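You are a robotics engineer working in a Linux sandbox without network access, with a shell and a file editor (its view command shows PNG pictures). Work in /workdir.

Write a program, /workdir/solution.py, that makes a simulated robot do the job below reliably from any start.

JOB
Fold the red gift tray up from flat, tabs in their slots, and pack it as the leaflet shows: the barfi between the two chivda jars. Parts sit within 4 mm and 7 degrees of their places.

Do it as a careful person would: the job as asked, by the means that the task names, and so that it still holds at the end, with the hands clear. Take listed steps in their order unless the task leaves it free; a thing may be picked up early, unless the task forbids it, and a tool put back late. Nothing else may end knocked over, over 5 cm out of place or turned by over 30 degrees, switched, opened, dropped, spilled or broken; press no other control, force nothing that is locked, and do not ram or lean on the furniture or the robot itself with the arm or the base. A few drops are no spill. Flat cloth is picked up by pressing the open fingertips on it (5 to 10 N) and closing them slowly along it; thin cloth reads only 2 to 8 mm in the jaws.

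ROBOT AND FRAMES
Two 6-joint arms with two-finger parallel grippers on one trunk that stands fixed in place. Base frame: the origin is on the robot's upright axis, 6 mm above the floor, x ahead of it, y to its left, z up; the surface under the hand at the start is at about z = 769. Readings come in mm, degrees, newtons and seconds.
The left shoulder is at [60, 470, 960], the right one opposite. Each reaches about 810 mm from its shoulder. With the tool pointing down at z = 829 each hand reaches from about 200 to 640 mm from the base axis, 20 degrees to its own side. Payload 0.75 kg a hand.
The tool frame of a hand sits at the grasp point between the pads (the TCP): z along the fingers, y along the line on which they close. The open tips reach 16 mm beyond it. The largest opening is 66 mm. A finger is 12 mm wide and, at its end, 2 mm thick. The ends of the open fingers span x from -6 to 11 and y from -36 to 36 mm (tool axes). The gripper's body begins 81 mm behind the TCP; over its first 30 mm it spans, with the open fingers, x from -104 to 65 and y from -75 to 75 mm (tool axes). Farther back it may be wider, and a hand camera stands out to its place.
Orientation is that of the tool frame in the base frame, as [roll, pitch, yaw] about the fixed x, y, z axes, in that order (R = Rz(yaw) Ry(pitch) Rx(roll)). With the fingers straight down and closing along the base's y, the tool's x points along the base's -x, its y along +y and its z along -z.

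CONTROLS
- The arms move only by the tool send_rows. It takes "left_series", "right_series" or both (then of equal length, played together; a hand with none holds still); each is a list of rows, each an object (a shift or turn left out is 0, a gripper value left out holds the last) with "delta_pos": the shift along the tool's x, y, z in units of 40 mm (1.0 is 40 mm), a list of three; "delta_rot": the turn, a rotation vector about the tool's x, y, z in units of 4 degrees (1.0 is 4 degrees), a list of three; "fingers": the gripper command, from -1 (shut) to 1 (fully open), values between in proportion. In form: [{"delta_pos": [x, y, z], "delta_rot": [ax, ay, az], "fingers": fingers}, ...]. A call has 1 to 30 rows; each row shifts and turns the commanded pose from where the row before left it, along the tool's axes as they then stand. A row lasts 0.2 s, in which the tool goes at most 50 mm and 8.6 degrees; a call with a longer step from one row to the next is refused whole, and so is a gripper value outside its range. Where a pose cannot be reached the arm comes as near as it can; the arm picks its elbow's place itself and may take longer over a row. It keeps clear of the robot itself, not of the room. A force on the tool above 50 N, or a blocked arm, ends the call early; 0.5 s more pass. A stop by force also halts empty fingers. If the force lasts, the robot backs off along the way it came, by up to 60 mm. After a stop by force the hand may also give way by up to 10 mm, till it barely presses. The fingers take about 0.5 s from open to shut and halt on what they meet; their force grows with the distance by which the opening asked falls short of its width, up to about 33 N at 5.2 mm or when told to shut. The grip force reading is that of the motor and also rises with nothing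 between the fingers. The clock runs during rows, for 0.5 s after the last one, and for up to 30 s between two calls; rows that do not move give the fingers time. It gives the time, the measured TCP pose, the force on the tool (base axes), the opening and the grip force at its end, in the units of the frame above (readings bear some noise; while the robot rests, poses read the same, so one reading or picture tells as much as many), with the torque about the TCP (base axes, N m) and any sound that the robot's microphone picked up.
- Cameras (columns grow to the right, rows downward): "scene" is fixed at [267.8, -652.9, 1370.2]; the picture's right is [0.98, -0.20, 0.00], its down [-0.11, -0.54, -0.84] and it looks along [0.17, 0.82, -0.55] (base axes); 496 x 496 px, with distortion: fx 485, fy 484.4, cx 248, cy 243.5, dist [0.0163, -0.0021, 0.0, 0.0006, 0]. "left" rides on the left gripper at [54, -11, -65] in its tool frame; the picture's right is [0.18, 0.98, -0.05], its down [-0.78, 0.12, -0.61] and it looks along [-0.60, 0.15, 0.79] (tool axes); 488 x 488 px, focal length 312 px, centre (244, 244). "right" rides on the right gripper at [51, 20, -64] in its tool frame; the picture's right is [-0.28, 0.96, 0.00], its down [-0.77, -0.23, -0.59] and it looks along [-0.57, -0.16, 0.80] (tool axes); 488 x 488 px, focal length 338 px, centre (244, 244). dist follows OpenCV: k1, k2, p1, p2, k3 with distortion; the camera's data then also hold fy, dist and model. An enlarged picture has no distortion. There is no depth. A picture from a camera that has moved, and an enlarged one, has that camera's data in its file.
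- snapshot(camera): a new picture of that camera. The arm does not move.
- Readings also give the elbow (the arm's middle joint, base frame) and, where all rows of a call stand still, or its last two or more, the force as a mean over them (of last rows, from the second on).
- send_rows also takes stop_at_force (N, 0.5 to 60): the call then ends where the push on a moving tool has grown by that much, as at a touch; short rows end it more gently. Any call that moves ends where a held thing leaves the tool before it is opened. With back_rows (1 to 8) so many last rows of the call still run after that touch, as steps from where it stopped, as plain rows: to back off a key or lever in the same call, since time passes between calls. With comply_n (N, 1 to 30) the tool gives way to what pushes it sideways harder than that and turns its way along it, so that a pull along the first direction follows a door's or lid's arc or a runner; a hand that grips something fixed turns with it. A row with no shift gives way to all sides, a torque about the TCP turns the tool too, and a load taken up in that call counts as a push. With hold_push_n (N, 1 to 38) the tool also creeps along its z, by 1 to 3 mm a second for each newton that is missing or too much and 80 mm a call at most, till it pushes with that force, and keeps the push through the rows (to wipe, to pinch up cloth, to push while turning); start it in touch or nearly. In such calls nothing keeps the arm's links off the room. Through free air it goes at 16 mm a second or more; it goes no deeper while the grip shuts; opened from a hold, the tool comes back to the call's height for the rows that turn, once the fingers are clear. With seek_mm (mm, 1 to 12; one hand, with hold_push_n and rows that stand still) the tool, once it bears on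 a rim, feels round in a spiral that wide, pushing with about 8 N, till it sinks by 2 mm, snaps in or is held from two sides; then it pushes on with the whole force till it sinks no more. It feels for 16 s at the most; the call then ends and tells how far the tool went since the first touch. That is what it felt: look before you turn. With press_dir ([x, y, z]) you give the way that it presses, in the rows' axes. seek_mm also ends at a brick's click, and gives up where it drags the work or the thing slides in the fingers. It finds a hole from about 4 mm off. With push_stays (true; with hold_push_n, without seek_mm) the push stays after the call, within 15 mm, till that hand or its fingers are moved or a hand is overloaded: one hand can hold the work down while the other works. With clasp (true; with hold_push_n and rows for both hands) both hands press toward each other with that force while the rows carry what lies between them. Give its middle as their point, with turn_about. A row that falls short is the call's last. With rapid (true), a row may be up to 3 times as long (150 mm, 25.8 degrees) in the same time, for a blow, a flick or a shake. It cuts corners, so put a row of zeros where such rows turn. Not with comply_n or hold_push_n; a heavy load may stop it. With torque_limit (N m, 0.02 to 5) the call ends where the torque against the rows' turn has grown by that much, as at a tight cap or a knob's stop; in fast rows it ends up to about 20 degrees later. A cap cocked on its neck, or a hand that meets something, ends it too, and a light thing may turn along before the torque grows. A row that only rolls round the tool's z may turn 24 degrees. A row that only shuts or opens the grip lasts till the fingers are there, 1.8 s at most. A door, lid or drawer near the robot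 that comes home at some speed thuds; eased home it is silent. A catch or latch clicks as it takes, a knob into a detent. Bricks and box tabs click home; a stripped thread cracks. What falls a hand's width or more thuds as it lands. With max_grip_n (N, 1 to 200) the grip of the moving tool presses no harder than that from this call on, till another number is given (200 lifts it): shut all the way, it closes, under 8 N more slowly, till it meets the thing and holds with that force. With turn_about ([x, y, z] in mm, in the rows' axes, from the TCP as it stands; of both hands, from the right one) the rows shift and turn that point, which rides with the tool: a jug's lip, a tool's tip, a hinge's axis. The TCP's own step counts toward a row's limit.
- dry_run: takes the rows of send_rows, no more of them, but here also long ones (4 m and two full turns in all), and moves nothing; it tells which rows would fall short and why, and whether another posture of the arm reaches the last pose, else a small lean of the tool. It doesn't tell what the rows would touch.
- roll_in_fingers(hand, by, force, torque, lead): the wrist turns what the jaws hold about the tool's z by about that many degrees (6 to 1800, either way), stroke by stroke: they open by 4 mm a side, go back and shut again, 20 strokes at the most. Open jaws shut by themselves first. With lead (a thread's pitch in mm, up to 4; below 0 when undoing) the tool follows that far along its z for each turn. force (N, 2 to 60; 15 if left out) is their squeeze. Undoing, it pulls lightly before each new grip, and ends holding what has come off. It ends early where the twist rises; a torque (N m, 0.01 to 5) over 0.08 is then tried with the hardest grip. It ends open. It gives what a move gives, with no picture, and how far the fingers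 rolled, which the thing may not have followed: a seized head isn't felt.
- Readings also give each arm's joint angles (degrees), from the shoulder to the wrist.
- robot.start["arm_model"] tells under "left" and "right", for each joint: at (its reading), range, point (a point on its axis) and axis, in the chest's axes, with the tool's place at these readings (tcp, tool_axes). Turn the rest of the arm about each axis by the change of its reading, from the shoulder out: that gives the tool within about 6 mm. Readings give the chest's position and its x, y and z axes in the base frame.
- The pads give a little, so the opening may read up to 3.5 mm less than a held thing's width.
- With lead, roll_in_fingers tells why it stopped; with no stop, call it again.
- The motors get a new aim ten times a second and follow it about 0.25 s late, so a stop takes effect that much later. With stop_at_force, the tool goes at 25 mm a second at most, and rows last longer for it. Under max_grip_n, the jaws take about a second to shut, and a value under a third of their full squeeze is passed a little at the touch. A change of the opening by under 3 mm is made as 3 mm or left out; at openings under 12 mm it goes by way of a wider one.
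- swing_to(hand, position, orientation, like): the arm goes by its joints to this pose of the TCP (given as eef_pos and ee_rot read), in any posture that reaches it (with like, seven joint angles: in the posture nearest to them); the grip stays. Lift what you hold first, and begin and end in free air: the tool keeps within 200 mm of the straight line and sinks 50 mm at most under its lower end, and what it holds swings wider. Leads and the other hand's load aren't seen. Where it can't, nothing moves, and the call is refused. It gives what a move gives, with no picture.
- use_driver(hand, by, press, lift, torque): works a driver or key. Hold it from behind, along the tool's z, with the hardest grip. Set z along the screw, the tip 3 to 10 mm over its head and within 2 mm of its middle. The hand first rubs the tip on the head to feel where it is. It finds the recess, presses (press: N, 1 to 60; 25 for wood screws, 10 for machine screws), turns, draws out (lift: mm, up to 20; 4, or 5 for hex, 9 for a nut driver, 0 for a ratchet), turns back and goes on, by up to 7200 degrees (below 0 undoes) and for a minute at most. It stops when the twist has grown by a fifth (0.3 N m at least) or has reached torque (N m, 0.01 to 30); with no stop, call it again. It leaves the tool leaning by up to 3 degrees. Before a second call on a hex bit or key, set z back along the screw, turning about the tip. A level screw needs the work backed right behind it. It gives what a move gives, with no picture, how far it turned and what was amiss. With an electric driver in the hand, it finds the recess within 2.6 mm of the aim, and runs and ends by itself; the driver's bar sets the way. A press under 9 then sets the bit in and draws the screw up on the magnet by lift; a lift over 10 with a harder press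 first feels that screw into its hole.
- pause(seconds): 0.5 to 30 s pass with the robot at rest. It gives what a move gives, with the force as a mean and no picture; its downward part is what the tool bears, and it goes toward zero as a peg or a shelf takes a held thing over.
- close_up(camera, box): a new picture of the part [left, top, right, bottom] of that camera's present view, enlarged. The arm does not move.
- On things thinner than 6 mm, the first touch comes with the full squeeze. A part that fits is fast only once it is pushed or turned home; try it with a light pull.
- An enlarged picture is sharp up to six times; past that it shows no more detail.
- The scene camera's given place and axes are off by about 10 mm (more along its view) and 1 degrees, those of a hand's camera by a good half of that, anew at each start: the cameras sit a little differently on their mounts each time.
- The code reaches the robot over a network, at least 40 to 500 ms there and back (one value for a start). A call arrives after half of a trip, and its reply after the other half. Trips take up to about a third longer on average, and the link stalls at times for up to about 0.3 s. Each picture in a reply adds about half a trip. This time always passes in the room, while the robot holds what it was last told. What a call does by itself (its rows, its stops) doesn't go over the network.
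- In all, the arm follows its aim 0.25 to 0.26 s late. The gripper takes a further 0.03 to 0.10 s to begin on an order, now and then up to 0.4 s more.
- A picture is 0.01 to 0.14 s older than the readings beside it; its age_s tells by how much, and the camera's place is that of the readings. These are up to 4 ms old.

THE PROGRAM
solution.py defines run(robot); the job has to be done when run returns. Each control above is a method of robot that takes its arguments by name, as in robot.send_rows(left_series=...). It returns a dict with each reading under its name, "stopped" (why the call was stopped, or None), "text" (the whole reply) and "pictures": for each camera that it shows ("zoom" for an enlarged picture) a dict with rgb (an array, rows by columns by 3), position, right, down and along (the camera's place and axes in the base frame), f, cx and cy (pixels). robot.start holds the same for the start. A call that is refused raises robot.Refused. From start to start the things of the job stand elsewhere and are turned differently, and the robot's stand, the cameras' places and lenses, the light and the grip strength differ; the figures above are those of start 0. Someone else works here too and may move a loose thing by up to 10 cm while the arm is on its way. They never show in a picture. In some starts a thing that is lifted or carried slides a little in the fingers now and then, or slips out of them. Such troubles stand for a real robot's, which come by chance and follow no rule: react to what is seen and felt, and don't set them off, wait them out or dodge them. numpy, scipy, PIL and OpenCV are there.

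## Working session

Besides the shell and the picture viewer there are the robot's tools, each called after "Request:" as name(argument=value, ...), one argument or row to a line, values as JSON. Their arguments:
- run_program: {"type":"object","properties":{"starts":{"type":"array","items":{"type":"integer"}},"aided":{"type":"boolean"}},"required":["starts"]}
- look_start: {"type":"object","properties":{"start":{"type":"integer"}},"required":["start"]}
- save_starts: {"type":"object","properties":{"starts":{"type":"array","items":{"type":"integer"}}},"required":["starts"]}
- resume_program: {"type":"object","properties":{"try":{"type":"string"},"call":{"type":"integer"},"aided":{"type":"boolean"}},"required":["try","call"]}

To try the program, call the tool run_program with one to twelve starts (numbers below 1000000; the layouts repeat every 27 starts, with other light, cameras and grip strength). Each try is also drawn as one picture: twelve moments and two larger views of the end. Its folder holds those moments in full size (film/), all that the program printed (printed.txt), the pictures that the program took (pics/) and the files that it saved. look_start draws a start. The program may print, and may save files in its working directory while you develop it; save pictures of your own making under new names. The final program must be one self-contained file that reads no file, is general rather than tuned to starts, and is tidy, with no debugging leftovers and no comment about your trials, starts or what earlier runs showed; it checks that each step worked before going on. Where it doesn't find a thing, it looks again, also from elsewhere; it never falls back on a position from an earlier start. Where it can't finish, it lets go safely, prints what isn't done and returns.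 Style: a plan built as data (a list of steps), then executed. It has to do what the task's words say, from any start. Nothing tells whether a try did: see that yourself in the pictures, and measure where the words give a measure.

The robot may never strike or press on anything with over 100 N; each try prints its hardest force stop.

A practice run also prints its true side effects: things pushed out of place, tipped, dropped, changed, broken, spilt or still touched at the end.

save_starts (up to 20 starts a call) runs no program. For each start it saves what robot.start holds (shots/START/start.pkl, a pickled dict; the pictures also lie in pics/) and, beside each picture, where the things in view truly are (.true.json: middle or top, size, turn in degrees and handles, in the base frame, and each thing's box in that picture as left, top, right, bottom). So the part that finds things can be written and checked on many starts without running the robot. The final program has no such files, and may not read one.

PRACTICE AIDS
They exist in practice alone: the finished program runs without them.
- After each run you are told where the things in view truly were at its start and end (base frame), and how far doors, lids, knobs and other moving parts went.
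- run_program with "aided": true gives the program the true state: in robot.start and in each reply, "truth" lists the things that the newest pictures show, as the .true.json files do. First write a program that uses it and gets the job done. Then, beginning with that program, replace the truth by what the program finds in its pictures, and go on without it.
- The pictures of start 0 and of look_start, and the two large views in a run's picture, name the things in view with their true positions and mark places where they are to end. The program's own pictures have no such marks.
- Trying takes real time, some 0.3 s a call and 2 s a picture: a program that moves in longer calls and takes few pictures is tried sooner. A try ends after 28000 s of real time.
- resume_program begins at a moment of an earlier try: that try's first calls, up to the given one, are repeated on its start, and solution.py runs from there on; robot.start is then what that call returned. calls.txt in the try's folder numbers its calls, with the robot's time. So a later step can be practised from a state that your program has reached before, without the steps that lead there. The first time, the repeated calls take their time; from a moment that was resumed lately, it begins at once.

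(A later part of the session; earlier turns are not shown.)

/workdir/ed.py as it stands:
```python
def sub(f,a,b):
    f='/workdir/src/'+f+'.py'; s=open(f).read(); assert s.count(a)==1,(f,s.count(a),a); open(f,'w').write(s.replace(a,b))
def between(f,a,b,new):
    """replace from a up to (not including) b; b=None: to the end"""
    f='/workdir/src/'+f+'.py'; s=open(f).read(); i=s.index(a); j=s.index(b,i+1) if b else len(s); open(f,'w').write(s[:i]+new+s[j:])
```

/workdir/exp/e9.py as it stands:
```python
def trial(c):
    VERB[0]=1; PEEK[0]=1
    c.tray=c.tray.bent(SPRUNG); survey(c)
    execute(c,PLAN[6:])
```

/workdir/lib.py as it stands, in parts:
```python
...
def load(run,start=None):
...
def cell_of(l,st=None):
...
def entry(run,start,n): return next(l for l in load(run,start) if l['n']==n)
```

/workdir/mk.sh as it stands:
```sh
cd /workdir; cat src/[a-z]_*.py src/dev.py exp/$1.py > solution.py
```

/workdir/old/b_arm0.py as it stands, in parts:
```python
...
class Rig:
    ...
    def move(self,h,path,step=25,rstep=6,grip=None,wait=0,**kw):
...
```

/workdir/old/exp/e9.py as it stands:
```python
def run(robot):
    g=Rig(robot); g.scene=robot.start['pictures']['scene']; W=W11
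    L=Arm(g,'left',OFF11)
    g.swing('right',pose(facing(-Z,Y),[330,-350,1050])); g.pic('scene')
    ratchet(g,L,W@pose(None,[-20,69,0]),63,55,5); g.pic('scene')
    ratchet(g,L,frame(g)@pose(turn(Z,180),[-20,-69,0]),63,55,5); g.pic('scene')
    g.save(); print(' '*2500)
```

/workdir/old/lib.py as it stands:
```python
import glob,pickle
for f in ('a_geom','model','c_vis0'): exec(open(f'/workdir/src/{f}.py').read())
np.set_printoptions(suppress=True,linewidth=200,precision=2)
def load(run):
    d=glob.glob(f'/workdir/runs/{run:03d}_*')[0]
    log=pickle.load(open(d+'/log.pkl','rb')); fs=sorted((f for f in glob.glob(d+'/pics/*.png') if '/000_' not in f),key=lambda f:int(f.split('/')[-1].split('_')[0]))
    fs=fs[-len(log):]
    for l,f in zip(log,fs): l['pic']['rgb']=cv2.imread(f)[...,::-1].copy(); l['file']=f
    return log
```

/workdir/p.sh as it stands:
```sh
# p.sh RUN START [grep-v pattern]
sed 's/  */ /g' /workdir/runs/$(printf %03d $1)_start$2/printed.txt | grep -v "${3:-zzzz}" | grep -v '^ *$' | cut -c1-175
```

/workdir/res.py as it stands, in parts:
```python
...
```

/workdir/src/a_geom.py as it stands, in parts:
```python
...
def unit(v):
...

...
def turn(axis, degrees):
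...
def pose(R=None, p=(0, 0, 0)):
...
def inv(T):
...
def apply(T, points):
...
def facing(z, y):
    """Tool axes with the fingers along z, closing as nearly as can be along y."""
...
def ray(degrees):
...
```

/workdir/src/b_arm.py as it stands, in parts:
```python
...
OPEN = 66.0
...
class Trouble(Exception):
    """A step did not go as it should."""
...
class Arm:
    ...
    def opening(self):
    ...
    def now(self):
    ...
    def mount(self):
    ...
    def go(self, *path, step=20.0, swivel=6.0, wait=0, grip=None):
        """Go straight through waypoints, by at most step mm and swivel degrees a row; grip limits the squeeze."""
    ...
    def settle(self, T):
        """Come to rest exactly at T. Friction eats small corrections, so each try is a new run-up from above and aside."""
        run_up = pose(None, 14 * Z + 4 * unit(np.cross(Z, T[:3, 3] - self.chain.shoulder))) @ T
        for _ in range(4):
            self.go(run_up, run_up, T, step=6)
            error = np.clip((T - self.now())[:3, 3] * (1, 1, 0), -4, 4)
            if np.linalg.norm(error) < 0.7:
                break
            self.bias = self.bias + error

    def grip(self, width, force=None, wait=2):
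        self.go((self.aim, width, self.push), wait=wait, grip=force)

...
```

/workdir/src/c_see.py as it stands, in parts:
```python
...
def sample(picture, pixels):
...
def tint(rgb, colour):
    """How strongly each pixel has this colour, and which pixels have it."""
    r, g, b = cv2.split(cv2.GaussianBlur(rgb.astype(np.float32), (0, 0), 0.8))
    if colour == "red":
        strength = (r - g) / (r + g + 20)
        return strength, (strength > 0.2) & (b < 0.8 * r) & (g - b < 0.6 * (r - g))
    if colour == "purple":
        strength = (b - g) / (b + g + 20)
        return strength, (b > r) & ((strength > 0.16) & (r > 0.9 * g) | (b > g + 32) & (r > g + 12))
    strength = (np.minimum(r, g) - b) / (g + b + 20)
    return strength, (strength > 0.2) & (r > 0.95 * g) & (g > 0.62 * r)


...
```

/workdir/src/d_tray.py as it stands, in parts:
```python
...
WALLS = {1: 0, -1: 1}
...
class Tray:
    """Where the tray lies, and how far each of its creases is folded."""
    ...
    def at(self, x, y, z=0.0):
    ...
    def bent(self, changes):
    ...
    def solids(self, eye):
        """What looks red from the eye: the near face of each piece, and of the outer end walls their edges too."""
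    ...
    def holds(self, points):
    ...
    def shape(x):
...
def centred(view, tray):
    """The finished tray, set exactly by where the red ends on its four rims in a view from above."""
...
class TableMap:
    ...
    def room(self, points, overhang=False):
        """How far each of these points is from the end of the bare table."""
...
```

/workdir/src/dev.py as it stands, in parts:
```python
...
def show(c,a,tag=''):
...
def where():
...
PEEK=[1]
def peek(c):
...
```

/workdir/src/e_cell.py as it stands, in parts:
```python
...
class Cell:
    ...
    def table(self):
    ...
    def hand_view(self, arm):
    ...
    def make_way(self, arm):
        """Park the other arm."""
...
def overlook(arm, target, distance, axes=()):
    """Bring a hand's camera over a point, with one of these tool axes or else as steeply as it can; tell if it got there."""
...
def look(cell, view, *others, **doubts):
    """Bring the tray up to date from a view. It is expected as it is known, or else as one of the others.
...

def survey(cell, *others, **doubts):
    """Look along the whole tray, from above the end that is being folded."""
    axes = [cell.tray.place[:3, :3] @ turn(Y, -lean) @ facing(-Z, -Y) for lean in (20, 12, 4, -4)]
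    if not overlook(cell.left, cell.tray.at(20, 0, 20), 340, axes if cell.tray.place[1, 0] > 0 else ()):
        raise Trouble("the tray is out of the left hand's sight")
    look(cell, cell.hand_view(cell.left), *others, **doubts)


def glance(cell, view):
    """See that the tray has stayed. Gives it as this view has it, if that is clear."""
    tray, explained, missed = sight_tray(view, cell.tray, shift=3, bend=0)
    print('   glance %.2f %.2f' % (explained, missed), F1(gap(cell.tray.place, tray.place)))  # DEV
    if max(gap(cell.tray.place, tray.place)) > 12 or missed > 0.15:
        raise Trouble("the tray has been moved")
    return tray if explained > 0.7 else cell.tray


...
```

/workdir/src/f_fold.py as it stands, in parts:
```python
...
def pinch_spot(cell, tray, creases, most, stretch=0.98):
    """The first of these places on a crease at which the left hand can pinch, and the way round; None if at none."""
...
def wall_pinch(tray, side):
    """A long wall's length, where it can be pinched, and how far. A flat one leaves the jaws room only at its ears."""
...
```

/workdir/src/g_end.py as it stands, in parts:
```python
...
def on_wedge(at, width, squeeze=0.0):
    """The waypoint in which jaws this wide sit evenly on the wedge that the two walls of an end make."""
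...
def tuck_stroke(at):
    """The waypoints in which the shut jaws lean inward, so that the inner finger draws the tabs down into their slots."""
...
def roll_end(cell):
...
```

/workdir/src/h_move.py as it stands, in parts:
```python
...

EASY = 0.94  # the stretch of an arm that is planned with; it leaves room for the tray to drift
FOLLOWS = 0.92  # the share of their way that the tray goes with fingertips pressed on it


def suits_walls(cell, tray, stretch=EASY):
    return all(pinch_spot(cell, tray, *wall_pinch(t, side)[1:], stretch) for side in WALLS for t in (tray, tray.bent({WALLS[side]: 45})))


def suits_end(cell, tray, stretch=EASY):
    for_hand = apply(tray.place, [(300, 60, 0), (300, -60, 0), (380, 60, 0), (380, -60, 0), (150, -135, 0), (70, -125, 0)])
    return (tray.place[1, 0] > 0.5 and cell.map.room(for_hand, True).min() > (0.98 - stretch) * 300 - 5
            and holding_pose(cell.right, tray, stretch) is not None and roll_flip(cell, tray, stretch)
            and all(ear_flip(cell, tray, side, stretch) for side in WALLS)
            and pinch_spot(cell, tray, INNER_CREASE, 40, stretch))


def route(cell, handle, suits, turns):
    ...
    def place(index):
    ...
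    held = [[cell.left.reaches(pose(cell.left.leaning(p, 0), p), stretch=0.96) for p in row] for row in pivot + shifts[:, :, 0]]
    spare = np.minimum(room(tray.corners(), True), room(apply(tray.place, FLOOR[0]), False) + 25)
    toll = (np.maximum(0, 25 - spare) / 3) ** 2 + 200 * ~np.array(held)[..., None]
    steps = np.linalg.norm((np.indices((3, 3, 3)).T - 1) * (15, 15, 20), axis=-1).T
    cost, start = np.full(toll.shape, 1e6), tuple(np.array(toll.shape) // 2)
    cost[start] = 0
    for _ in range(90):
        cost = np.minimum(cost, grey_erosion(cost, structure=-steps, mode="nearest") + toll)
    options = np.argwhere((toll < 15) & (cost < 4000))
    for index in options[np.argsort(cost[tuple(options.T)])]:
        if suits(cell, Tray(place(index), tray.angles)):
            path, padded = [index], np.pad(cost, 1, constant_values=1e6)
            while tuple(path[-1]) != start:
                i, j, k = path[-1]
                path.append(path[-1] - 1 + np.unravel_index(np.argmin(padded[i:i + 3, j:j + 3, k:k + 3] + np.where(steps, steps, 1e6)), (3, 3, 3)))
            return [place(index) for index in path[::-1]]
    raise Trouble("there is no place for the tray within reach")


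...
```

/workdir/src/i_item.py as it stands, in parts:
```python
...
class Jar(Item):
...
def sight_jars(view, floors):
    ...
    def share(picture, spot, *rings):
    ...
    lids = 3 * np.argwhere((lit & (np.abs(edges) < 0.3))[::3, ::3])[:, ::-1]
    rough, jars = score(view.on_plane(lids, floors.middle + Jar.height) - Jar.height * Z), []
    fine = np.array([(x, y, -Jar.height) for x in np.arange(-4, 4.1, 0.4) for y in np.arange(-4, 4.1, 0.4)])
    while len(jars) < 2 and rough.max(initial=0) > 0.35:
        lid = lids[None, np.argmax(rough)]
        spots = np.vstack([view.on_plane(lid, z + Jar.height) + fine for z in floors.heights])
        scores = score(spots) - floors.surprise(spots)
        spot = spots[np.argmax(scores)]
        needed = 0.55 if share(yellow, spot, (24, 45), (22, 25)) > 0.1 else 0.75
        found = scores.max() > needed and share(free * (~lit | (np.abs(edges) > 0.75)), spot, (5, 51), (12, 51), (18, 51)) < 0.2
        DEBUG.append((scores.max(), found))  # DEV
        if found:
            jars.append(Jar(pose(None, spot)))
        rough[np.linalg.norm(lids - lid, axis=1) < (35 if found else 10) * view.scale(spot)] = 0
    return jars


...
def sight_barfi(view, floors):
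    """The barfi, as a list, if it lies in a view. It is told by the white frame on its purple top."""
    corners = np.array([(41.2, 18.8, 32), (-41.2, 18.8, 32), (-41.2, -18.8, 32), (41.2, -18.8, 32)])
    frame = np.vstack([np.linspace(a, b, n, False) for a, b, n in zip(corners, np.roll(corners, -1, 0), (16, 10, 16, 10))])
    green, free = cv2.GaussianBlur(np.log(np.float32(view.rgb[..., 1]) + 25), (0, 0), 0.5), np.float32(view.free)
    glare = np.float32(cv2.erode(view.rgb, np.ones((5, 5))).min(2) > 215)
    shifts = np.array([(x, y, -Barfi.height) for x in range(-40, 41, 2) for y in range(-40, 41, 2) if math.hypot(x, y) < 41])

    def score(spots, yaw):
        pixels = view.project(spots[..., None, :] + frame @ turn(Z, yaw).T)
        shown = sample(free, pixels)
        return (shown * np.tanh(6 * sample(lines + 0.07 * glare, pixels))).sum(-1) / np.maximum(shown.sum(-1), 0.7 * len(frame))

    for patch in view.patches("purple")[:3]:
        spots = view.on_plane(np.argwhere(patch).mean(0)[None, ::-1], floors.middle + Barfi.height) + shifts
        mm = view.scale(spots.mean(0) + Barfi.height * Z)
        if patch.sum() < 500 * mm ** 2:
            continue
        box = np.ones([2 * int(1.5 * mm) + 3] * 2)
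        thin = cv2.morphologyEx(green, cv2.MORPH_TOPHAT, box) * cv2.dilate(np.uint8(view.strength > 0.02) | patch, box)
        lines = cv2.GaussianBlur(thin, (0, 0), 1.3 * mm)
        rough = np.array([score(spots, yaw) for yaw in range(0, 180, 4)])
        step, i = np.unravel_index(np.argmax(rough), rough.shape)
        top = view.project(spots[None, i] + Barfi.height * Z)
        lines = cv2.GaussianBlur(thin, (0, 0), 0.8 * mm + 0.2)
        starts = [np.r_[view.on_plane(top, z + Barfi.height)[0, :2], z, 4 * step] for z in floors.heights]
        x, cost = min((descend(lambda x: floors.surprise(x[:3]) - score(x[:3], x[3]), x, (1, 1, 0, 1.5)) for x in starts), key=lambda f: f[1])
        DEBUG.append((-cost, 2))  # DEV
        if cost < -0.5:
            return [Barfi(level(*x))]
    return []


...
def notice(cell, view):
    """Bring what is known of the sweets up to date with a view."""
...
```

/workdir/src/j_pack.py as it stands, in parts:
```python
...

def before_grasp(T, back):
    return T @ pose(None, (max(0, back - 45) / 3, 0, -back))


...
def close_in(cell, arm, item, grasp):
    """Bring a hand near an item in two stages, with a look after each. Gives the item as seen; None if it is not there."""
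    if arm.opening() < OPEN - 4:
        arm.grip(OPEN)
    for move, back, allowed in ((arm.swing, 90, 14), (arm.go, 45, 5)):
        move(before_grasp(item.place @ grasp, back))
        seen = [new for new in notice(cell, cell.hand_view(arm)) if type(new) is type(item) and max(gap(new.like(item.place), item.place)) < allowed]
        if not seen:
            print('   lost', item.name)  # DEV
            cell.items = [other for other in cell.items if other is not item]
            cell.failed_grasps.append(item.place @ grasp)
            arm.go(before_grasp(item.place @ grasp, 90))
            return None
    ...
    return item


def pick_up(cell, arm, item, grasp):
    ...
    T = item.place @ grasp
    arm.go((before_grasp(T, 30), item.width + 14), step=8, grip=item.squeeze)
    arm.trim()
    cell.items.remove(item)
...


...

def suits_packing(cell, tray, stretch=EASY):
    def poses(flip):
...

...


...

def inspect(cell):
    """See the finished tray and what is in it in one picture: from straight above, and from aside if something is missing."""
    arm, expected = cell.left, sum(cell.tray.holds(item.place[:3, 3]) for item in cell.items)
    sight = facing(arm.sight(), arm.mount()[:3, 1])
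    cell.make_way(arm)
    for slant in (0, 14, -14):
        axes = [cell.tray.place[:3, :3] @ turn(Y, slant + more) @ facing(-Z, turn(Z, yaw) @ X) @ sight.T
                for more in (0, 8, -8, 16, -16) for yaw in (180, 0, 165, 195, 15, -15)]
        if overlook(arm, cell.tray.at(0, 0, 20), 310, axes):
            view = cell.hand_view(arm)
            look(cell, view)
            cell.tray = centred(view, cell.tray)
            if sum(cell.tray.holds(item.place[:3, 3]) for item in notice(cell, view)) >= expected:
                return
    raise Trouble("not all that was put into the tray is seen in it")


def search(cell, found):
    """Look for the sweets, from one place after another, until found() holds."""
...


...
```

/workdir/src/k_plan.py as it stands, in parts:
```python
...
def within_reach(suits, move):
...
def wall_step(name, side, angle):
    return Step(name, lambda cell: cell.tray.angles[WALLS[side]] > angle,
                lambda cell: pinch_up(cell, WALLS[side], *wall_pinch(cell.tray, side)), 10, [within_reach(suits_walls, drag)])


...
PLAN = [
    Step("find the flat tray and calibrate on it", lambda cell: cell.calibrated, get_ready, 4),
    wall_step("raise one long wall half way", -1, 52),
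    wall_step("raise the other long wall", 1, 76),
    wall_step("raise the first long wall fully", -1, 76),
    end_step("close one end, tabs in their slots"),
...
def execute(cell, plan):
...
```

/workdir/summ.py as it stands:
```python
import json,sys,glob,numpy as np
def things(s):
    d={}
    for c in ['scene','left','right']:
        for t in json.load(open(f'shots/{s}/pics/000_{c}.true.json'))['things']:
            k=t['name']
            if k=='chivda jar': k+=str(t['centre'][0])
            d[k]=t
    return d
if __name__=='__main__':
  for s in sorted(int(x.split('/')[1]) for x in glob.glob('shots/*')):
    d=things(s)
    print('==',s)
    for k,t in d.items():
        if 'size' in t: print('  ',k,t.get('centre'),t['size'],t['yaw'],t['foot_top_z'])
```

View /workdir/pics/m1.png

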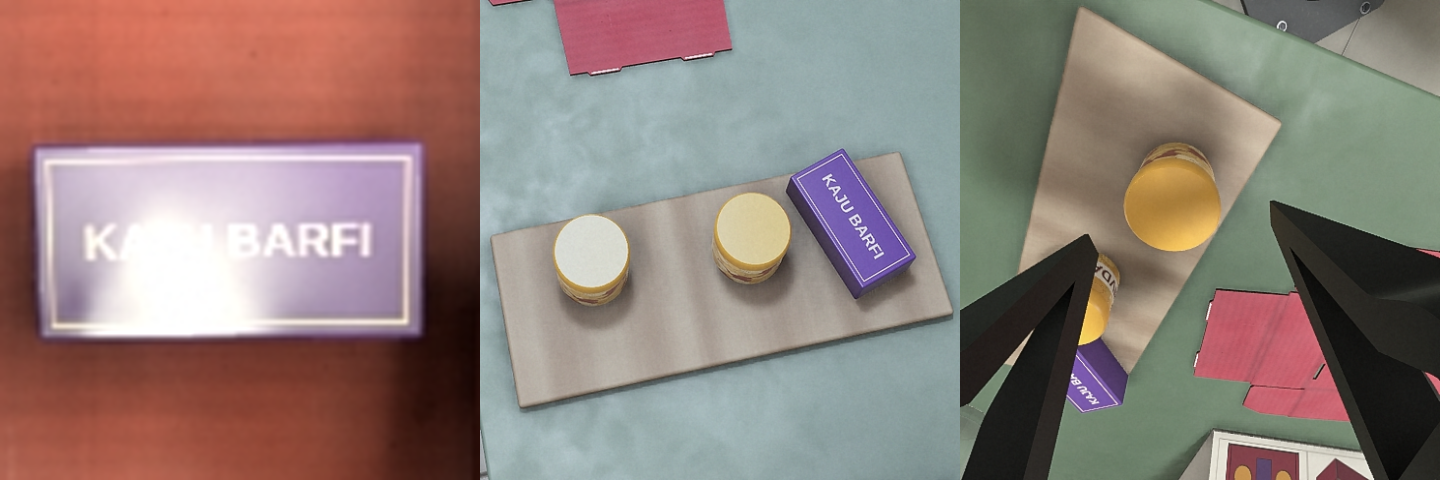

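```bash
cd /workdir && python3 - <<'E'
from ed import *
sub('c_see','(b > g + 32) & (r > g + 12))','(b > g + 17) & (r > g + 12))')
between('i_item','    lit = ','    lids = ','''    lit = (yellow > 0) | (smooth[..., 0] > min(235, 1.15 * np.median(smooth[..., 0]))) & (smooth[..., 1] > 0.75 * smooth[..., 0])
''')
between('i_item','        needed = ','        found','''        side_hidden = unit(view.camera[:3, 3] - spot)[2] > 0.93
        needed = 0.55 if share(yellow, spot, (24, 45), (22, 25)) > 0.1 else 0.75 if side_hidden else 1
''')
sub('i_item','if cost < -0.5:','if cost < -0.55:')
between('e_cell','def survey(','def glance','''def view_along(cell, along, distance, slant):
    """A view of the left hand from over the tray's long axis, which shows no wall edge on; slant tips it toward the far end."""
    arm = cell.left
    sight = facing(arm.sight(), arm.mount()[:3, 1])
    axes = [cell.tray.place[:3, :3] @ turn(Y, slant + more) @ facing(-Z, turn(Z, yaw) @ X) @ sight.T
            for more in (0, 8, -8, 16, -16) for yaw in (180, 0, 165, 195, 15, -15)]
    if not overlook(arm, cell.tray.at(along, 0, 20), distance, axes):
        raise Trouble("the tray is out of the left hand's sight")
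    return cell.hand_view(arm)


def survey(cell, *others, **doubts):
    look(cell, view_along(cell, 30, 340, 8), *others, **doubts)


''')
between('j_pack','def inspect(','def search','''def inspect(cell):
    """See the finished tray and what is in it in one picture: from straight above, and from aside if something is missing."""
    expected = sum(cell.tray.holds(item.place[:3, 3]) for item in cell.items)
    cell.make_way(cell.left)
    for slant in (0, 15, -15):
        view = view_along(cell, 0, 310, slant)
        look(cell, view)
        cell.tray = centred(view, cell.tray)
        if sum(cell.tray.holds(item.place[:3, 3]) for item in notice(cell, view)) >= expected:
            return
    raise Trouble("not all that was put into the tray is seen in it")


''')
between('b_arm','        run_up = pose','    def grip(','''        run_up = pose(None, 15 * Z + 6 * unit(np.cross(Z, T[:3, 3] - self.chain.shoulder))) @ T
        for allowed in np.linspace(0.8, 2, 7):
            self.go(run_up, run_up, run_up, T, step=6)
            error = np.clip((T - self.now())[:3, 3] * (1, 1, 0), -4, 4)
            if np.linalg.norm(error) < allowed:
                break
            self.bias = self.bias + 0.65 * error

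''')
sub('j_pack','''def before_grasp(T, back):
    return T @ pose(None, (max(0, back - 45) / 3, 0, -back))
''','''def before_grasp(T, back, aside=0.0):
    return T @ pose(None, (aside + max(0, back - 45) / 3, 0, -back))
''')
sub('j_pack','''        move(before_grasp(item.place @ grasp, back))
''','''        move(before_grasp(item.place @ grasp, back, aside))
''')
sub('j_pack','''    for move, back, allowed in''','''    aside = np.clip(apply(inv(grasp), item.hull)[:, 0].max() - 38, 0, 20)  # keeps all of the item in the picture
    for move, back, allowed in''')
sub('j_pack','arm.go((before_grasp(T, 30), item.width + 14), step=8','arm.go(before_grasp(T, 45), (before_grasp(T, 30), item.width + 14), step=8')
E
python3 t17.py 76,4,353,381,408,452; python3 t12.py | grep '^22 s'
cat > t18.py <<'E'
from lib import *
r,s,n=map(int,sys.argv[1:4]); l=entry(r,s,n); c=cell_of(l)
xs,ys=np.meshgrid(np.arange(800,100,-1.5),np.arange(700,-300,-1.5),indexing='ij'); P=np.dstack([xs,ys,0*xs+c.table])
im=np.uint8(np.dstack([(c.map.room(P)>0)*120+(c.map.room(P,True)>0)*80]*3))
for so in c.tray.solids(Z*3000): cv2.polylines(im,[cv2.convexHull(np.int32(np.c_[(700-so[:,1]),(800-so[:,0])]/1.5))],True,(0,0,255))
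sc=cv2.imread(load(r,s)[0]['file'])
cv2.imwrite('pics/m1.png',np.hstack([im,cv2.resize(sc,(im.shape[0],)*2)]))
for side in WALLS:
    for t in (c.tray,c.tray.bent({WALLS[side]:45})): print(side,pinch_spot(c,c.tray,*wall_pinch(t,side)[1:],0.975))
for st in (0.94,0.96,0.975):
  print(st)
  for dx in range(105,-1,-15): print(dx,''.join('#' if suits_walls(c,Tray(pose(None,(dx,dy,0))@c.tray.place),st) else '.' for dy in range(150,-60,-15)))
E
python3 t18.py 76 3 82
```

```text
4 353 l 0s b -1 1 0 y1 || 55b
4 381 l 0s j 0 1 0 || 46b 86j
4 408 l 0s j -1 -1 0 || 48b 94j
4 452 l 0s j -1 0 0 | j -1 -1 0 || 52b 95j 94j
22 s 0.5s b 3 2 2 yaw 0.3 | j 2 1 2 | j 2 1 2 || 95b 86j 84j
1 None
1 None
-1 ((118, -69.0, -90), 1)
-1 ((-40, -69.0, -90), 1)
0.94
105 ......###.....
90 ......######..
75 ##.....#######
60 ####...#######
45 ####..........
30 #####.........
15 ..............
0 ..............
0.96
105 .....#######..
90 #....#########
75 ###...########
60 #####.########
45 #####.........
30 ######........
15 ########......
0 ..............
0.975
105 ....#########.
90 ##...#########
75 ####..########
60 ##############
45 ##############
30 #######.......
15 #########.....
0 ..............
```

View /workdir/pics/m1.png

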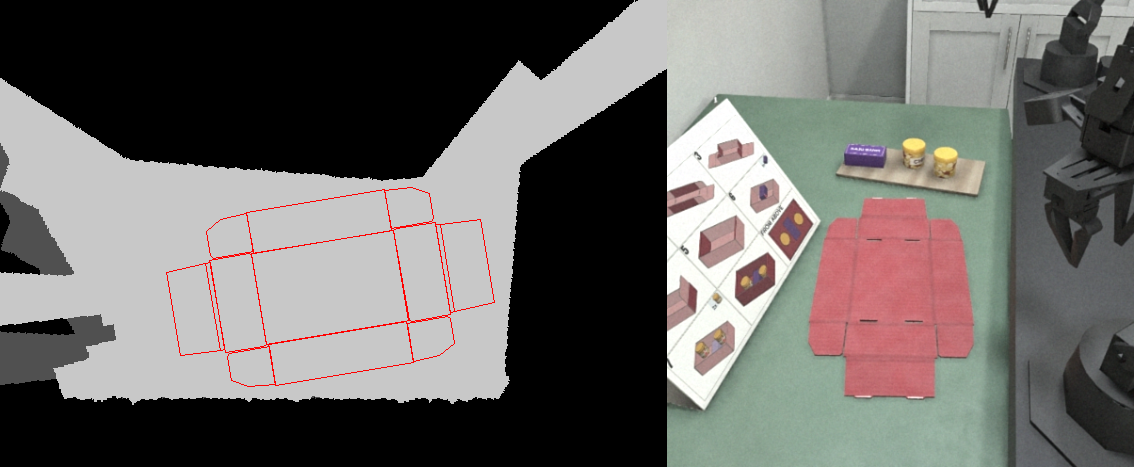

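```bash
cd /workdir && python3 - <<'E'
from ed import *
sub('i_item','''    green, free = cv2.GaussianBlur(np.log(np.float32(view.rgb[..., 1]) + 25), (0, 0), 0.5), np.float32(view.free)
''','''    green, free = np.float32(view.rgb[..., 1]), np.float32(view.free)
    green = cv2.GaussianBlur(np.log((green + 25) / (310 - green)), (0, 0), 0.5)
''')
sub('i_item','np.uint8(view.strength > 0.02) | patch','np.uint8(view.strength + glare > 0.02) | patch')
sub('i_item','np.tanh(6 * sample(lines + 0.07 * glare','np.tanh(4 * sample(lines + 0.1 * glare')
between('h_move','def suits_walls','def suits_end','''def suits_wall(cell, tray, stretch, side):
    stages = (tray, tray.bent({WALLS[side]: 45}))
    return all(pinch_spot(cell, tray, *wall_pinch(stage, side)[1:], stretch) for stage in stages)


''')
sub('h_move','def suits_end(cell, tray, stretch=EASY)','def suits_end(cell, tray, stretch)')
sub('j_pack','def suits_packing(cell, tray, stretch=EASY)','def suits_packing(cell, tray, stretch)')
sub('h_move','''EASY = 0.94  # the stretch of an arm that is planned with; it leaves room for the tray to drift
''','''# Limits on an arm's stretch and on the room round the tray. The first leave room to drift; the last are for a crowded table.
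MARGINS = ((0.94, 14), (0.96, 8), (0.972, 2), (0.972, -10))
''')
between('h_move','    options = np.argwhere((toll','    raise Trouble("there is no place','''    for stretch, least in MARGINS:
        options = np.argwhere((spare > least) & np.array(held)[..., None] & (cost < 4000))
        for index in options[np.argsort(cost[tuple(options.T)])][:2500]:
            if suits(cell, Tray(place(index), tray.angles), stretch):
                path, padded = [index], np.pad(cost, 1, constant_values=1e6)
                while tuple(path[-1]) != start:
                    i, j, k = path[-1]
                    around = padded[i:i + 3, j:j + 3, k:k + 3] + np.where(steps, steps, 1e6)
                    path.append(path[-1] - 1 + np.unravel_index(np.argmin(around), around.shape))
                return [place(index) for index in path[::-1]]
''')
sub('k_plan','[within_reach(suits_walls, drag)])','\n                [within_reach(partial(suits_wall, side=side), drag)])')
sub('k_plan',', 10, \n',', 12,\n')
open('exp/e9.py','w').write('''def trial(c):
    VERB[0]=0; PEEK[0]=1
    survey(c)
    global tuck_in
    def tuck_in(cell,at):
        arm=cell.left
        while arm.opening()>13:
            arm.go(on_wedge(at, min(arm.opening() + 4, OPEN - 4)), wait=2)
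            arm.go(on_wedge(at, arm.opening(), OPEN), step=2, wait=8); peek(c)
        for w in tuck_stroke(at)[3:]:
            arm.go(w,swivel=2,wait=1); peek(c)
        raise Trouble('end')
    roll_end(c)
''')
E
python3 t17.py 76,4,353,381,408,452 74,5,308,340; python3 t12.py | grep -o '||.*' | tr '\n' ' '; python3 res.py 76 6 217 e9
```

```text
4 353 l 0s b -1 1 0 y1 || 77b
4 381 l 0s b -1 0 0 y1 | j 0 1 0 || 67b 86j
4 408 l 0s b -1 1 0 y0 | j -1 -1 0 || 70b 94j
4 452 l 0s b -1 0 0 y1 | j -1 0 0 | j -1 -1 0 || 69b 95j 94j
5 308 l 1s  || 13b 0b
5 340 l 1s b -1 1 0 y0 | j -3 5 0 || 92b 63j
|| 85b 79j 80j || 89b 85j 84j || 91b || 5b 4b 86j || 26b 6b 86j 80j || 98b 80j 82j || 88b 87j 83j || 96b || 29b 72j 83j || 95b 57j || 97b 79j 80j || 92b 86j 83j || 93b 79j || 51b 7b 81j || 94b 75j 82j || 98b 86j 84j || 95b 86j 79j || 99b 87j || 93b 89j 73j || 99b 85j || 97b 77j 82j || 94b 90j 86j || 94b 91j || 93b 85j 88j || 98b 82j 91j || 97b 84j 84j || 95b 94j 85j || 97b 60j || 28b 78j 88j || 98b 79j 076_start6 217 53340
```

Request:
resume_program(
  try="076_start6",
  call=217,
  aided=true,
)

```text
start 6: the program ran to its end; ended at 488 s after 20 calls; force stops 2, the hardest at 60 N; side effects: gift right front ear is still touched; gift right side is still touched; picture: runs/077_start6/film.png
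truly, at the start (base frame, mm): gift tray middle [396.0, 333.0, 751.0], turned -86.0 degrees; barfi pack middle [534.0, 7.0, 775.0], turned -173.0 degrees; chivda jar middle [381.0, -123.0, 785.0], turned 45.0 degrees; chivda jar middle [447.0, -74.0, 785.0], turned -130.0 degrees; gift tray front wall middle [295.0, 326.0, 751.0], turned to 0.0 degrees (shut 90.0, open 0.0); gift tray right outer wall middle [405.0, 193.0, 751.0], turned to 0.0 degrees (shut 90.0, open 0.0); gift tray right front ear middle [305.0, 190.0, 751.0], turned to 0.0 degrees (shut 90.0, open 0.0); gift tray right wall top middle [407.0, 158.0, 751.0], turned to 0.0 degrees (shut 90.0, open 0.0); gift tray back wall middle [496.0, 339.0, 751.0], turned to 0.0 degrees (shut 90.0, open 0.0); gift tray right back ear middle [504.0, 203.0, 751.0], turned to 0.0 degrees (shut 90.0, open 0.0); gift tray right inner wall middle [409.0, 124.0, 751.0], turned to 0.0 degrees (shut 90.0, open 0.0); gift tray left outer wall middle [386.0, 472.0, 751.0], turned to 0.0 degrees (shut 90.0, open 0.0); gift tray left front ear middle [288.0, 462.0, 751.0], turned to 0.0 degrees (shut 90.0, open 0.0); snack board middle [471.0, -65.0, 754.0], turned -57.0 degrees; gift tray left wall top middle [384.0, 507.0, 751.0], turned to 0.0 degrees (shut 90.0, open 0.0); gift tray left back ear middle [486.0, 475.0, 751.0], turned to 0.0 degrees (shut 90.0, open 0.0)
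truly, at the end (base frame, mm): gift tray middle [404.0, 310.0, 751.0], turned -82.0 degrees; barfi pack middle [534.0, 7.0, 775.0], turned -173.0 degrees; chivda jar middle [381.0, -123.0, 785.0], turned 45.0 degrees; chivda jar middle [447.0, -74.0, 785.0], turned -130.0 degrees; gift tray left outer wall middle [383.0, 449.0, 751.0], turned to -0.0 degrees (shut 90.0, open 0.0); gift tray right front ear middle [325.0, 161.0, 751.0], turned to -0.0 degrees (shut 90.0, open 0.0); gift tray left wall top middle [378.0, 483.0, 751.0], turned to 0.2 degrees (shut 90.0, open 0.0); gift tray right outer wall middle [424.0, 172.0, 751.0], turned to -0.0 degrees (shut 90.0, open 0.0); gift tray right wall top middle [429.0, 137.0, 751.0], turned to 0.1 degrees (shut 90.0, open 0.0); gift tray left inner wall middle [373.0, 517.0, 751.0], turned to 0.1 degrees (shut 90.0, open 0.0); gift tray left front ear middle [286.0, 430.0, 751.0], turned to 0.4 degrees (shut 90.0, open 0.0); gift tray right inner wall middle [434.0, 103.0, 751.0], turned to 0.0 degrees (shut 90.0, open 0.0); gift tray left back ear middle [481.0, 459.0, 757.0], turned to 0.1 degrees (shut 90.0, open 0.0); gift tray front wall middle [304.0, 295.0, 751.0], turned to -0.0 degrees (shut 90.0, open 0.0); gift tray back wall middle [503.0, 325.0, 757.0], turned to 10.5 degrees (shut 90.0, open 0.0); gift tray right back ear middle [521.0, 190.0, 757.0], turned to 0.0 degrees (shut 90.0, open 0.0)
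truly, parts that move: gift tray front wall turns from 90 (shut) to 0 (open) degrees: 0 at the start, -0.1 to 0.9 on the way, -0 at the end; gift tray right outer wall turns from 90 (shut) to 0 (open) degrees: 0 at the start, 0 to 1.1 on the way, -0 at the end; gift tray right front ear turns from 90 (shut) to 0 (open) degrees: 0 at the start, 0 to 0.4 on the way, -0 at the end; gift tray right wall top turns from 90 (shut) to 0 (open) degrees: 0 at the start, 0 to 0.1 on the way, 0.1 at the end; gift tray back wall turns from 90 (shut) to 0 (open) degrees: 0 at the start, -0.1 to 57.3 on the way, 10.5 at the end; gift tray right back ear turns from 90 (shut) to 0 (open) degrees: 0 at the start, -0.1 to 0.1 on the way, 0 at the end; gift tray right inner wall turns from 90 (shut) to 0 (open) degrees: 0 at the start, 0 to 0 on the way, 0 at the end; gift tray left outer wall turns from 90 (shut) to 0 (open) degrees: 0 at the start, 0 to 1.2 on the way, -0 at the end
```

```bash
cd /workdir; sh p.sh 77 6 | cut -c1-150
```

```text
#219 t449 look at 398 323 100 | 34 36 47 80 -4 0 -5 0 23 0 0 1 | ex 78 5 || err 2.3 -0.2 0.0 0.5 | 0 10 0 0 0 0 0 0 23 0 0 0
 #221 l roll_end tips 255.8 -2.0 13.8 / 255.8 -2.0 13.8 err 0.8 -1.9 -0.2 F -2 5 4 w 0.0 16.3
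 #222 l roll_end tips 238.6 1.4 1.8 / 238.6 1.4 1.8 err 7.5 1.6 -1.0 F 10 -6 0 w 0.0 16.7
 #223 l roll_end tips 128.4 2.6 109.0 / 159.8 2.5 75.3 err -1.0 2.6 -0.6 F 3 -7 -5 w 46.0 0.1
 #224 peek 0 10 0 0 0 0 0 0 0 0 0 0 -2.3 0.2 0.0
 #225 l roll_end tips 61.9 4.0 53.1 / 112.1 3.9 20.4 err 0.5 3.9 -2.7 F 1 -1 2 w 60.0 0.1
 #226 peek 0 10 0 0 0 0 0 0 0 0 0 0 -2.3 0.2 0.0
 #227 l tuck_in tips 61.2 8.6 46.7 / 114.1 8.4 12.5 err 2.6 8.2 -7.7 F 1 -1 4 w 63.0 0.0
 #228 l tuck_in tips 87.3 8.5 30.7 / 87.3 8.5 30.7 err 2.4 8.2 -7.2 F -1 0 3 w 0.0 17.0
 #229 peek 0 10 0 0 0 0 0 0 0 0 0 0 -2.3 0.2 0.0
 #230 l tuck_in tips 125.3 9.9 7.9 / 125.3 9.9 7.9 err 19.6 9.2 -9.2 F 2 4 3 w 0.0 16.8
 #231 peek 0 10 0 0 0 0 0 0 0 0 0 0 -2.3 0.2 0.0
 #232 l tuck_in tips 126.0 8.9 9.1 / 126.0 8.9 9.1 err 19.8 8.2 -8.8 F 3 3 2 w 0.0 17.3
 #233 peek 0 10 0 0 0 0 0 0 0 0 0 0 -2.3 0.2 0.0
 #234 l tuck_in tips 127.7 8.7 10.6 / 127.7 8.7 10.6 err 19.1 8.1 -8.4 F 3 5 3 w 0.0 17.5
 #235 peek 0 10 0 0 0 0 0 0 0 0 0 0 -2.3 0.2 0.0
 #236 l tuck_in tips 128.9 8.7 12.0 / 128.9 8.7 12.0 err 18.3 8.1 -8.7 F 4 5 3 w 0.0 17.0
 #237 peek 0 10 0 0 0 0 0 0 0 0 0 0 -2.3 0.2 0.0
FAIL Trouble('end') [('trial', 1903), ('roll_end', 1204), ('tuck_in', 1902)]
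```

```bash
cd /workdir && sh p.sh 76 6 'glance\|^>' | cut -c1-150 | sed -n '53,400p' | awk '/tuck_in/{printf "%s ", $(NF-1); next} {print}' | cut -c1-330 | head -60
```

```text
17.5 8.7 20.1 30.4  #255 l roll_end tips 84.4 -0.0 76.6 / 84.4 -0.0 76.6 err -3.4 -0.1 6.4 F 0 3 14 w 0.0 17.5
 #256 l roll_end tips 76.4 -0.4 71.5 / 76.4 -0.4 71.5 err -11.7 -0.5 9.5 F -13 1 45 w 0.0 17.4
 #257 l roll_end tips 88.0 -1.7 130.0 / 149.6 -1.5 107.4 err -0.2 -1.5 -0.0 F 1 0 -5 w 65.6 0.1
#261 t561 look at 357 291 86 | 77 80 75 76 -7 -1 40 35 72 -1 0 2 | ex 98 2 34 14 79 6 || err 0.7 -1.6 0.0 -0.1 | 77 80 74 74 -6 0 40 34 71 0 0 0
 #268 l roll_end tips 123.3 1.5 96.6 / 173.0 1.9 53.8 err -0.3 1.7 -0.1 F 0 -1 4 w 65.6 0.1
 #269 l roll_end tips 123.6 0.4 76.5 / 173.4 0.8 33.7 err 0.1 0.6 -0.2 F -1 0 3 w 65.6 0.0
 #270 l roll_end tips 86.6 -1.4 73.6 / 132.8 -1.3 52.0 err 0.2 -1.3 0.0 F 2 -5 -2 w 50.9 0.8
 #271 l roll_end tips 61.0 -1.3 61.2 / 111.1 -1.3 27.3 err -0.2 -1.2 4.6 F 0 7 17 w 60.5 9.6
65.1 63.3 62.8 61.0 63.5 59.9 63.5 59.7 63.4 58.8 63.0 59.3 63.3 60.1 62.8 53.7 57.8 27.1 31.4 14.3 18.4 8.8 20.2 30.5 33.6 15.5  #298 l roll_end tips 86.2 -2.0 76.1 / 86.2 -2.0 76.1 err -1.7 -1.9 6.0 F -1 5 12 w 0.0 16.1
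 #299 l roll_end tips 78.5 -2.7 71.3 / 78.5 -2.7 71.3 err -9.6 -2.7 9.4 F -11 -2 46 w 0.0 15.3
 #300 l roll_end tips 88.2 -3.1 130.1 / 150.2 -2.9 107.5 err 0.2 -2.9 0.1 F 1 1 -5 w 66.0 0.1
#304 t656 look at 355 287 86 | 77 80 73 74 -8 -1 39 35 71 -1 0 1 | ex 97 2 46 12 97 2 || err -0.6 -1.1 0.0 -0.2 | 77 80 73 74 -6 0 40 33 71 0 0 0
 #311 l roll_end tips 124.7 1.4 96.6 / 174.0 1.4 52.8 err -0.1 1.4 -0.2 F 0 -1 5 w 66.0 0.0
 #312 l roll_end tips 124.7 1.2 76.5 / 174.0 1.6 32.6 err -0.1 1.4 -0.4 F -1 0 4 w 66.0 0.0
 #313 l roll_end tips 86.3 -1.5 74.8 / 132.6 -1.4 52.7 err -0.1 -1.3 0.7 F 2 -7 -4 w 51.3 0.8
 #314 l roll_end tips 60.1 -2.5 61.5 / 110.5 -2.4 27.3 err -0.9 -2.4 4.8 F 0 5 17 w 60.9 11.1
64.7 62.8 62.9 60.6 63.5 60.1 63.4 60.3 63.1 58.9 63.3 59.4 62.9 29.9 34.7 16.1 20.4 9.1 20.3 30.6 33.8 15.5 18.7 8.9 20.4 30.7 33.9 15.4  #343 l roll_end tips 85.9 -1.8 76.0 / 85.9 -1.8 76.0 err -2.0 -1.8 5.9 F -1 4 14 w 0.0 17.3
 #344 l roll_end tips 76.1 -2.3 70.3 / 76.1 -2.3 70.3 err -12.0 -2.5 8.3 F -13 0 46 w 0.0 17.0
 #345 l roll_end tips 88.5 -3.2 130.5 / 150.5 -3.5 107.9 err 0.5 -3.3 0.5 F 1 -1 -5 w 66.0 0.0
#349 t760 look at 352 281 86 | 77 80 73 72 -7 -1 39 35 71 -1 0 1 | ex 96 2 46 13 96 2 || err -0.3 -0.7 0.0 0.5 | 77 80 74 74 -6 0 40 34 70 0 0 0
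 #356 l roll_end tips 125.2 0.0 97.2 / 174.0 0.3 52.8 err -0.3 0.1 0.1 F 0 0 4 w 66.0 0.0
 #357 l roll_end tips 125.4 -0.1 77.7 / 174.3 0.1 33.3 err 0.0 0.0 0.6 F 0 -2 4 w 66.0 0.1
 #358 l roll_end tips 87.8 0.6 74.7 / 133.9 0.7 52.5 err 1.3 0.8 0.5 F 2 -7 -4 w 51.2 0.3
 #359 l roll_end tips 60.4 0.0 60.6 / 110.4 0.1 26.6 err -0.8 0.1 4.0 F 1 4 18 w 60.5 11.5
64.8 62.7 61.2 60.0 63.3 61.1 63.3 59.9 63.1 59.8 63.4 59.9 62.6 29.7 34.1 16.0 20.1 9.0 19.8 30.1 33.3 15.1 19.2 9.0 20.3 30.6 33.7 15.2  #388 l roll_end tips 85.0 -0.7 76.0 / 85.0 -0.7 76.0 err -2.9 -0.7 5.8 F -3 8 15 w 0.0 16.9
 STOPPED stopped in row 6 (left hand): the force on the tool passed its limit at 50 N (the readings are from after the stop); the commanded pose is no
 #389 l roll_end tips 76.5 -0.0 74.0 / 76.5 -0.0 74.0 err 0.0 0.0 0.0 F -2 3 4 w 0.0 0.1
Trouble while trying to close one end, tabs in their slots: the left hand was stopped: stopped in row 6 (left hand): the force on the tool passed its 
 at #389 [('roll_end', 1200), ('go', 344)]
 #390 l let_go tips 65.0 0.0 88.2 / 77.3 -0.5 73.9 err -5.2 -0.2 6.7 F -3 2 12 w 18.8 0.0
 #392 r let_go tips -102.3 -43.4 79.1 / -99.5 22.5 77.1 err 21.0 -9.9 69.9 F 1 0 -5 w 66.0 0.0
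#400 t873 look at 351 280 85 | 77 80 79 78 -8 -1 49 35 72 -1 0 2 | ex 99 2 99 2 99 2 99 2 73 7 || err -0.7 -1.3 0.0 -0.1 | 77 80 82 80 -6 0 51 33 73 0
 #407 l roll_end tips 111.3 -0.3 98.4 / 166.4 -0.1 62.0 err 0.7 -0.2 0.7 F 0 -1 5 w 66.0 0.0
 #408 l roll_end tips 109.9 0.1 77.2 / 164.8 0.1 40.4 err -0.7 0.1 -0.7 F 0 -2 5 w 66.0 0.0
 #409 l roll_end tips 86.9 -0.4 72.7 / 133.5 -0.3 51.4 err 0.8 -0.3 -0.4 F 2 -7 -4 w 51.2 0.0
 #410 l roll_end tips 60.0 -0.1 58.8 / 110.9 0.2 24.3 err -0.8 0.1 1.9 F 0 2 10 w 61.5 15.3
64.5 62.2 61.2 60.5 63.3 61.0 63.3 60.1 63.1 59.4 62.8 33.9 37.7 20.0 24.6 10.8 20.0 30.3 33.5 15.1 19.2 8.9 20.1 30.4 33.5 15.5 20.3 9.1 20.3 30.6  #441 l roll_end tips 85.1 -0.9 75.9 / 85.1 -0.9 75.9 err -2.8 -0.9 5.8 F -1 5 12 w 0.0 16.7
 #442 l roll_end tips 75.9 -1.8 70.5 / 75.9 -1.8 70.5 err -12.1 -1.8 8.5 F -13 0 46 w 0.0 16.6
 #443 l roll_end tips 87.3 -1.9 130.4 / 149.2 -2.0 107.6 err -0.7 -1.8 0.3 F 1 0 -5 w 66.0 0.0
#447 t982 look at 348 275 85 | 77 80 75 75 -7 -1 39 35 71 -1 0 2 | ex 96 2 46 12 96 2 || err 0.3 -0.9 0.0 -0.3 | 77 80 74 74 -6 0 39 35 70 0 0 0
 #454 l roll_end tips 124.7 0.3 97.3 / 173.7 0.3 53.0 err -0.1 0.3 -0.2 F 0 -1 3 w 66.0 0.1
 #455 l roll_end tips 124.9 0.6 78.1 / 173.9 0.6 33.8 err 0.1 0.6 0.6 F 1 -2 4 w 66.0 0.0
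 #456 l roll_end tips 86.3 -0.4 74.1 / 132.3 -0.3 51.4 err -0.2 -0.3 -0.5 F 2 -6 -4 w 51.3 0.6
 #457 l roll_end tips 59.8 -0.9 61.1 / 109.8 -1.2 27.4 err -1.5 -1.0 4.6 F -1 4 16 w 60.3 9.9
64.9 62.9 62.8 61.1 63.8 59.9 63.6 58.7 63.1 58.8 63.1 59.4 63.6 59.2 63.2 56.8 61.5 27.1 31.6 14.4 18.7 8.9 20.2 30.5 33.6 15.4  #484 l roll_end tips 84.9 -0.7 76.5 / 84.9 -0.7 76.5 err -2.9 -0.7 6.3 F -2 5 15 w 0.0 16.0
 #485 l roll_end tips 76.8 -1.7 71.3 / 76.8 -1.7 71.3 err -11.3 -1.8 9.3 F -12 -3 46 w 0.0 15.8
 #486 l roll_end tips 88.3 -0.4 131.6 / 150.3 -0.4 108.9 err 0.3 -0.3 1.6 F 0 -2 -5 w 66.0 0.1
#490 t1077 look at 345 268 84 | 78 80 76 73 -7 -1 44 35 73 -1 0 2 | ex 99 2 37 11 99 2 || err -0.0 -0.9 0.0 0.5 | 77 80 78 78 -6 0 45 34 73 0 0 0
 #497 l roll_end tips 116.3 0.8 96.8 / 169.0 0.8 57.1 err -0.8 0.9 -0.3 F 1 -2 4 w 66.0 0.1
 #498 l roll_end tips 116.8 -0.2 77.2 / 169.5 0.0 37.5 err -0.3 -0.0 0.1 F 1 -1 4 w 66.0 0.1
 #499 l roll_end tips 88.3 -0.9 73.8 / 134.4 -0.8 53.0 err 2.0 -0.8 1.0 F 3 -6 -4 w 50.6 0.4
 #500 l roll_end tips 61.2 -1.3 60.8 / 111.4 -1.6 26.7 err 0.0 -1.3 4.1 F 1 0 15 w 60.7 10.5
64.8 62.5 60.8 59.1 63.4 60.1 63.0 58.5 63.2 29.8 34.4 16.3 20.8 9.2 20.0 30.3 33.5 15.1 19.2 9.0 20.1 30.4 33.5 15.2 17.4 8.8 20.5 30.6 33.6 15.2  #531 l roll_end tips 87.0 -1.2 76.0 / 87.0 -1.2 76.0 err -0.8 -1.1 5.9 F -3 7 15 w 0.0 17.3
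 #532 l roll_end tips 79.3 -2.0 71.2 / 79.3 -2.0 71.2 err -8.7 -2.1 9.2 F -13 2 44 w 0.0 17.2
 #533 l roll_end tips 88.3 -2.8 130.3 / 150.2 -2.5 107.5 err 0.3 -2.5 0.2 F 0 -1 -6 w 66.0 0.0
#537 t1187 look at 342 263 84 | 77 80 74 73 -7 -1 39 35 73 -1 0 3 | ex 98 2 34 14 98 2 || err 0.4 -1.2 0.0 0.1 | 77 80 74 74 -6 0 40 36 71 0 0 0
 #543 r let_go tips -120.0 -34.5 7.5 / -119.3 31.5 7.7 err 2.4 -0.9 1.1 F -6 2 3 w 66.0 0.0
Not done: close one end, tabs in their slots; turn to the other end; close the other end, tabs in their slots; bring the tray within reach; put the ba
```

```bash
cd /workdir && grep -h 'peek\|HEARD' runs/073_start5/printed.txt | tail -8; cat > exp/e9.py <<'E'
def tuck_in(cell,at):
    arm=cell.left
    def chew():
        for _ in range(12):
            arm.go(on_wedge(at, min(arm.opening() + 4, OPEN - 4)), wait=2)
            arm.go(on_wedge(at, arm.opening(), OPEN), step=2, wait=8)
            if arm.opening()<11: break
        print('chewed',_+1); peek(cell)
    for press,toward,z,leans in ((24,295,17,(8,14,20,28)),(38,285,17,(8,14,20,28)),(40,305,17,(8,14,20,28)),(38,285,30,(8,14,22,34)),(38,280,17,(-6,-12,-20))):
        chew(); clicks=cell.link.clicks; print('VARIANT',press,toward,z)
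        w=lambda lean:at((101, z), lean, max(8.5, 9.5 + (67-z) * ray(abs(lean) - 8)[1]), press, OPEN, toward=toward)
        if z>20: arm.go(at((94,z+3),0,16),wait=2); arm.go(at((101,z+3),0,9,2,OPEN),wait=6)
        arm.go(w(0),wait=3); show(cell,arm,'0'); peek(cell)
        for lean in leans:
            arm.go(w(lean),swivel=2,wait=1); show(cell,arm,str(lean)); peek(cell)
        arm.go(at((97, 17), lean, 40, 2), wait=2); peek(cell)
        if cell.link.clicks>clicks: return
def trial(c):
    VERB[0]=0; PEEK[0]=1; WATCH[:]=['roll_end']
    execute(c,PLAN[:4]+[PLAN[4]._replace(tries=8)])
E
sh mk.sh e9
```

```text
  HEARD click, click
   #284 peek 88 88 90 90 90 90 90 80 100 90 94 86 2.1 2.2 0.0
   #286 peek 88 88 90 90 90 90 90 81 99 90 94 86 2.1 2.2 0.0
   #288 peek 88 88 90 90 90 90 90 82 98 90 94 86 2.1 2.2 0.0
   #290 peek 88 88 90 90 90 90 90 82 98 90 94 86 2.1 2.2 0.0
   #292 peek 88 88 90 90 90 90 90 83 98 90 94 86 2.1 2.2 0.0
   #294 peek 89 89 90 90 90 90 90 81 98 90 94 86 2.1 2.2 0.0
   #296 peek 89 89 90 90 90 90 90 81 98 90 94 86 2.1 2.2 0.0
```

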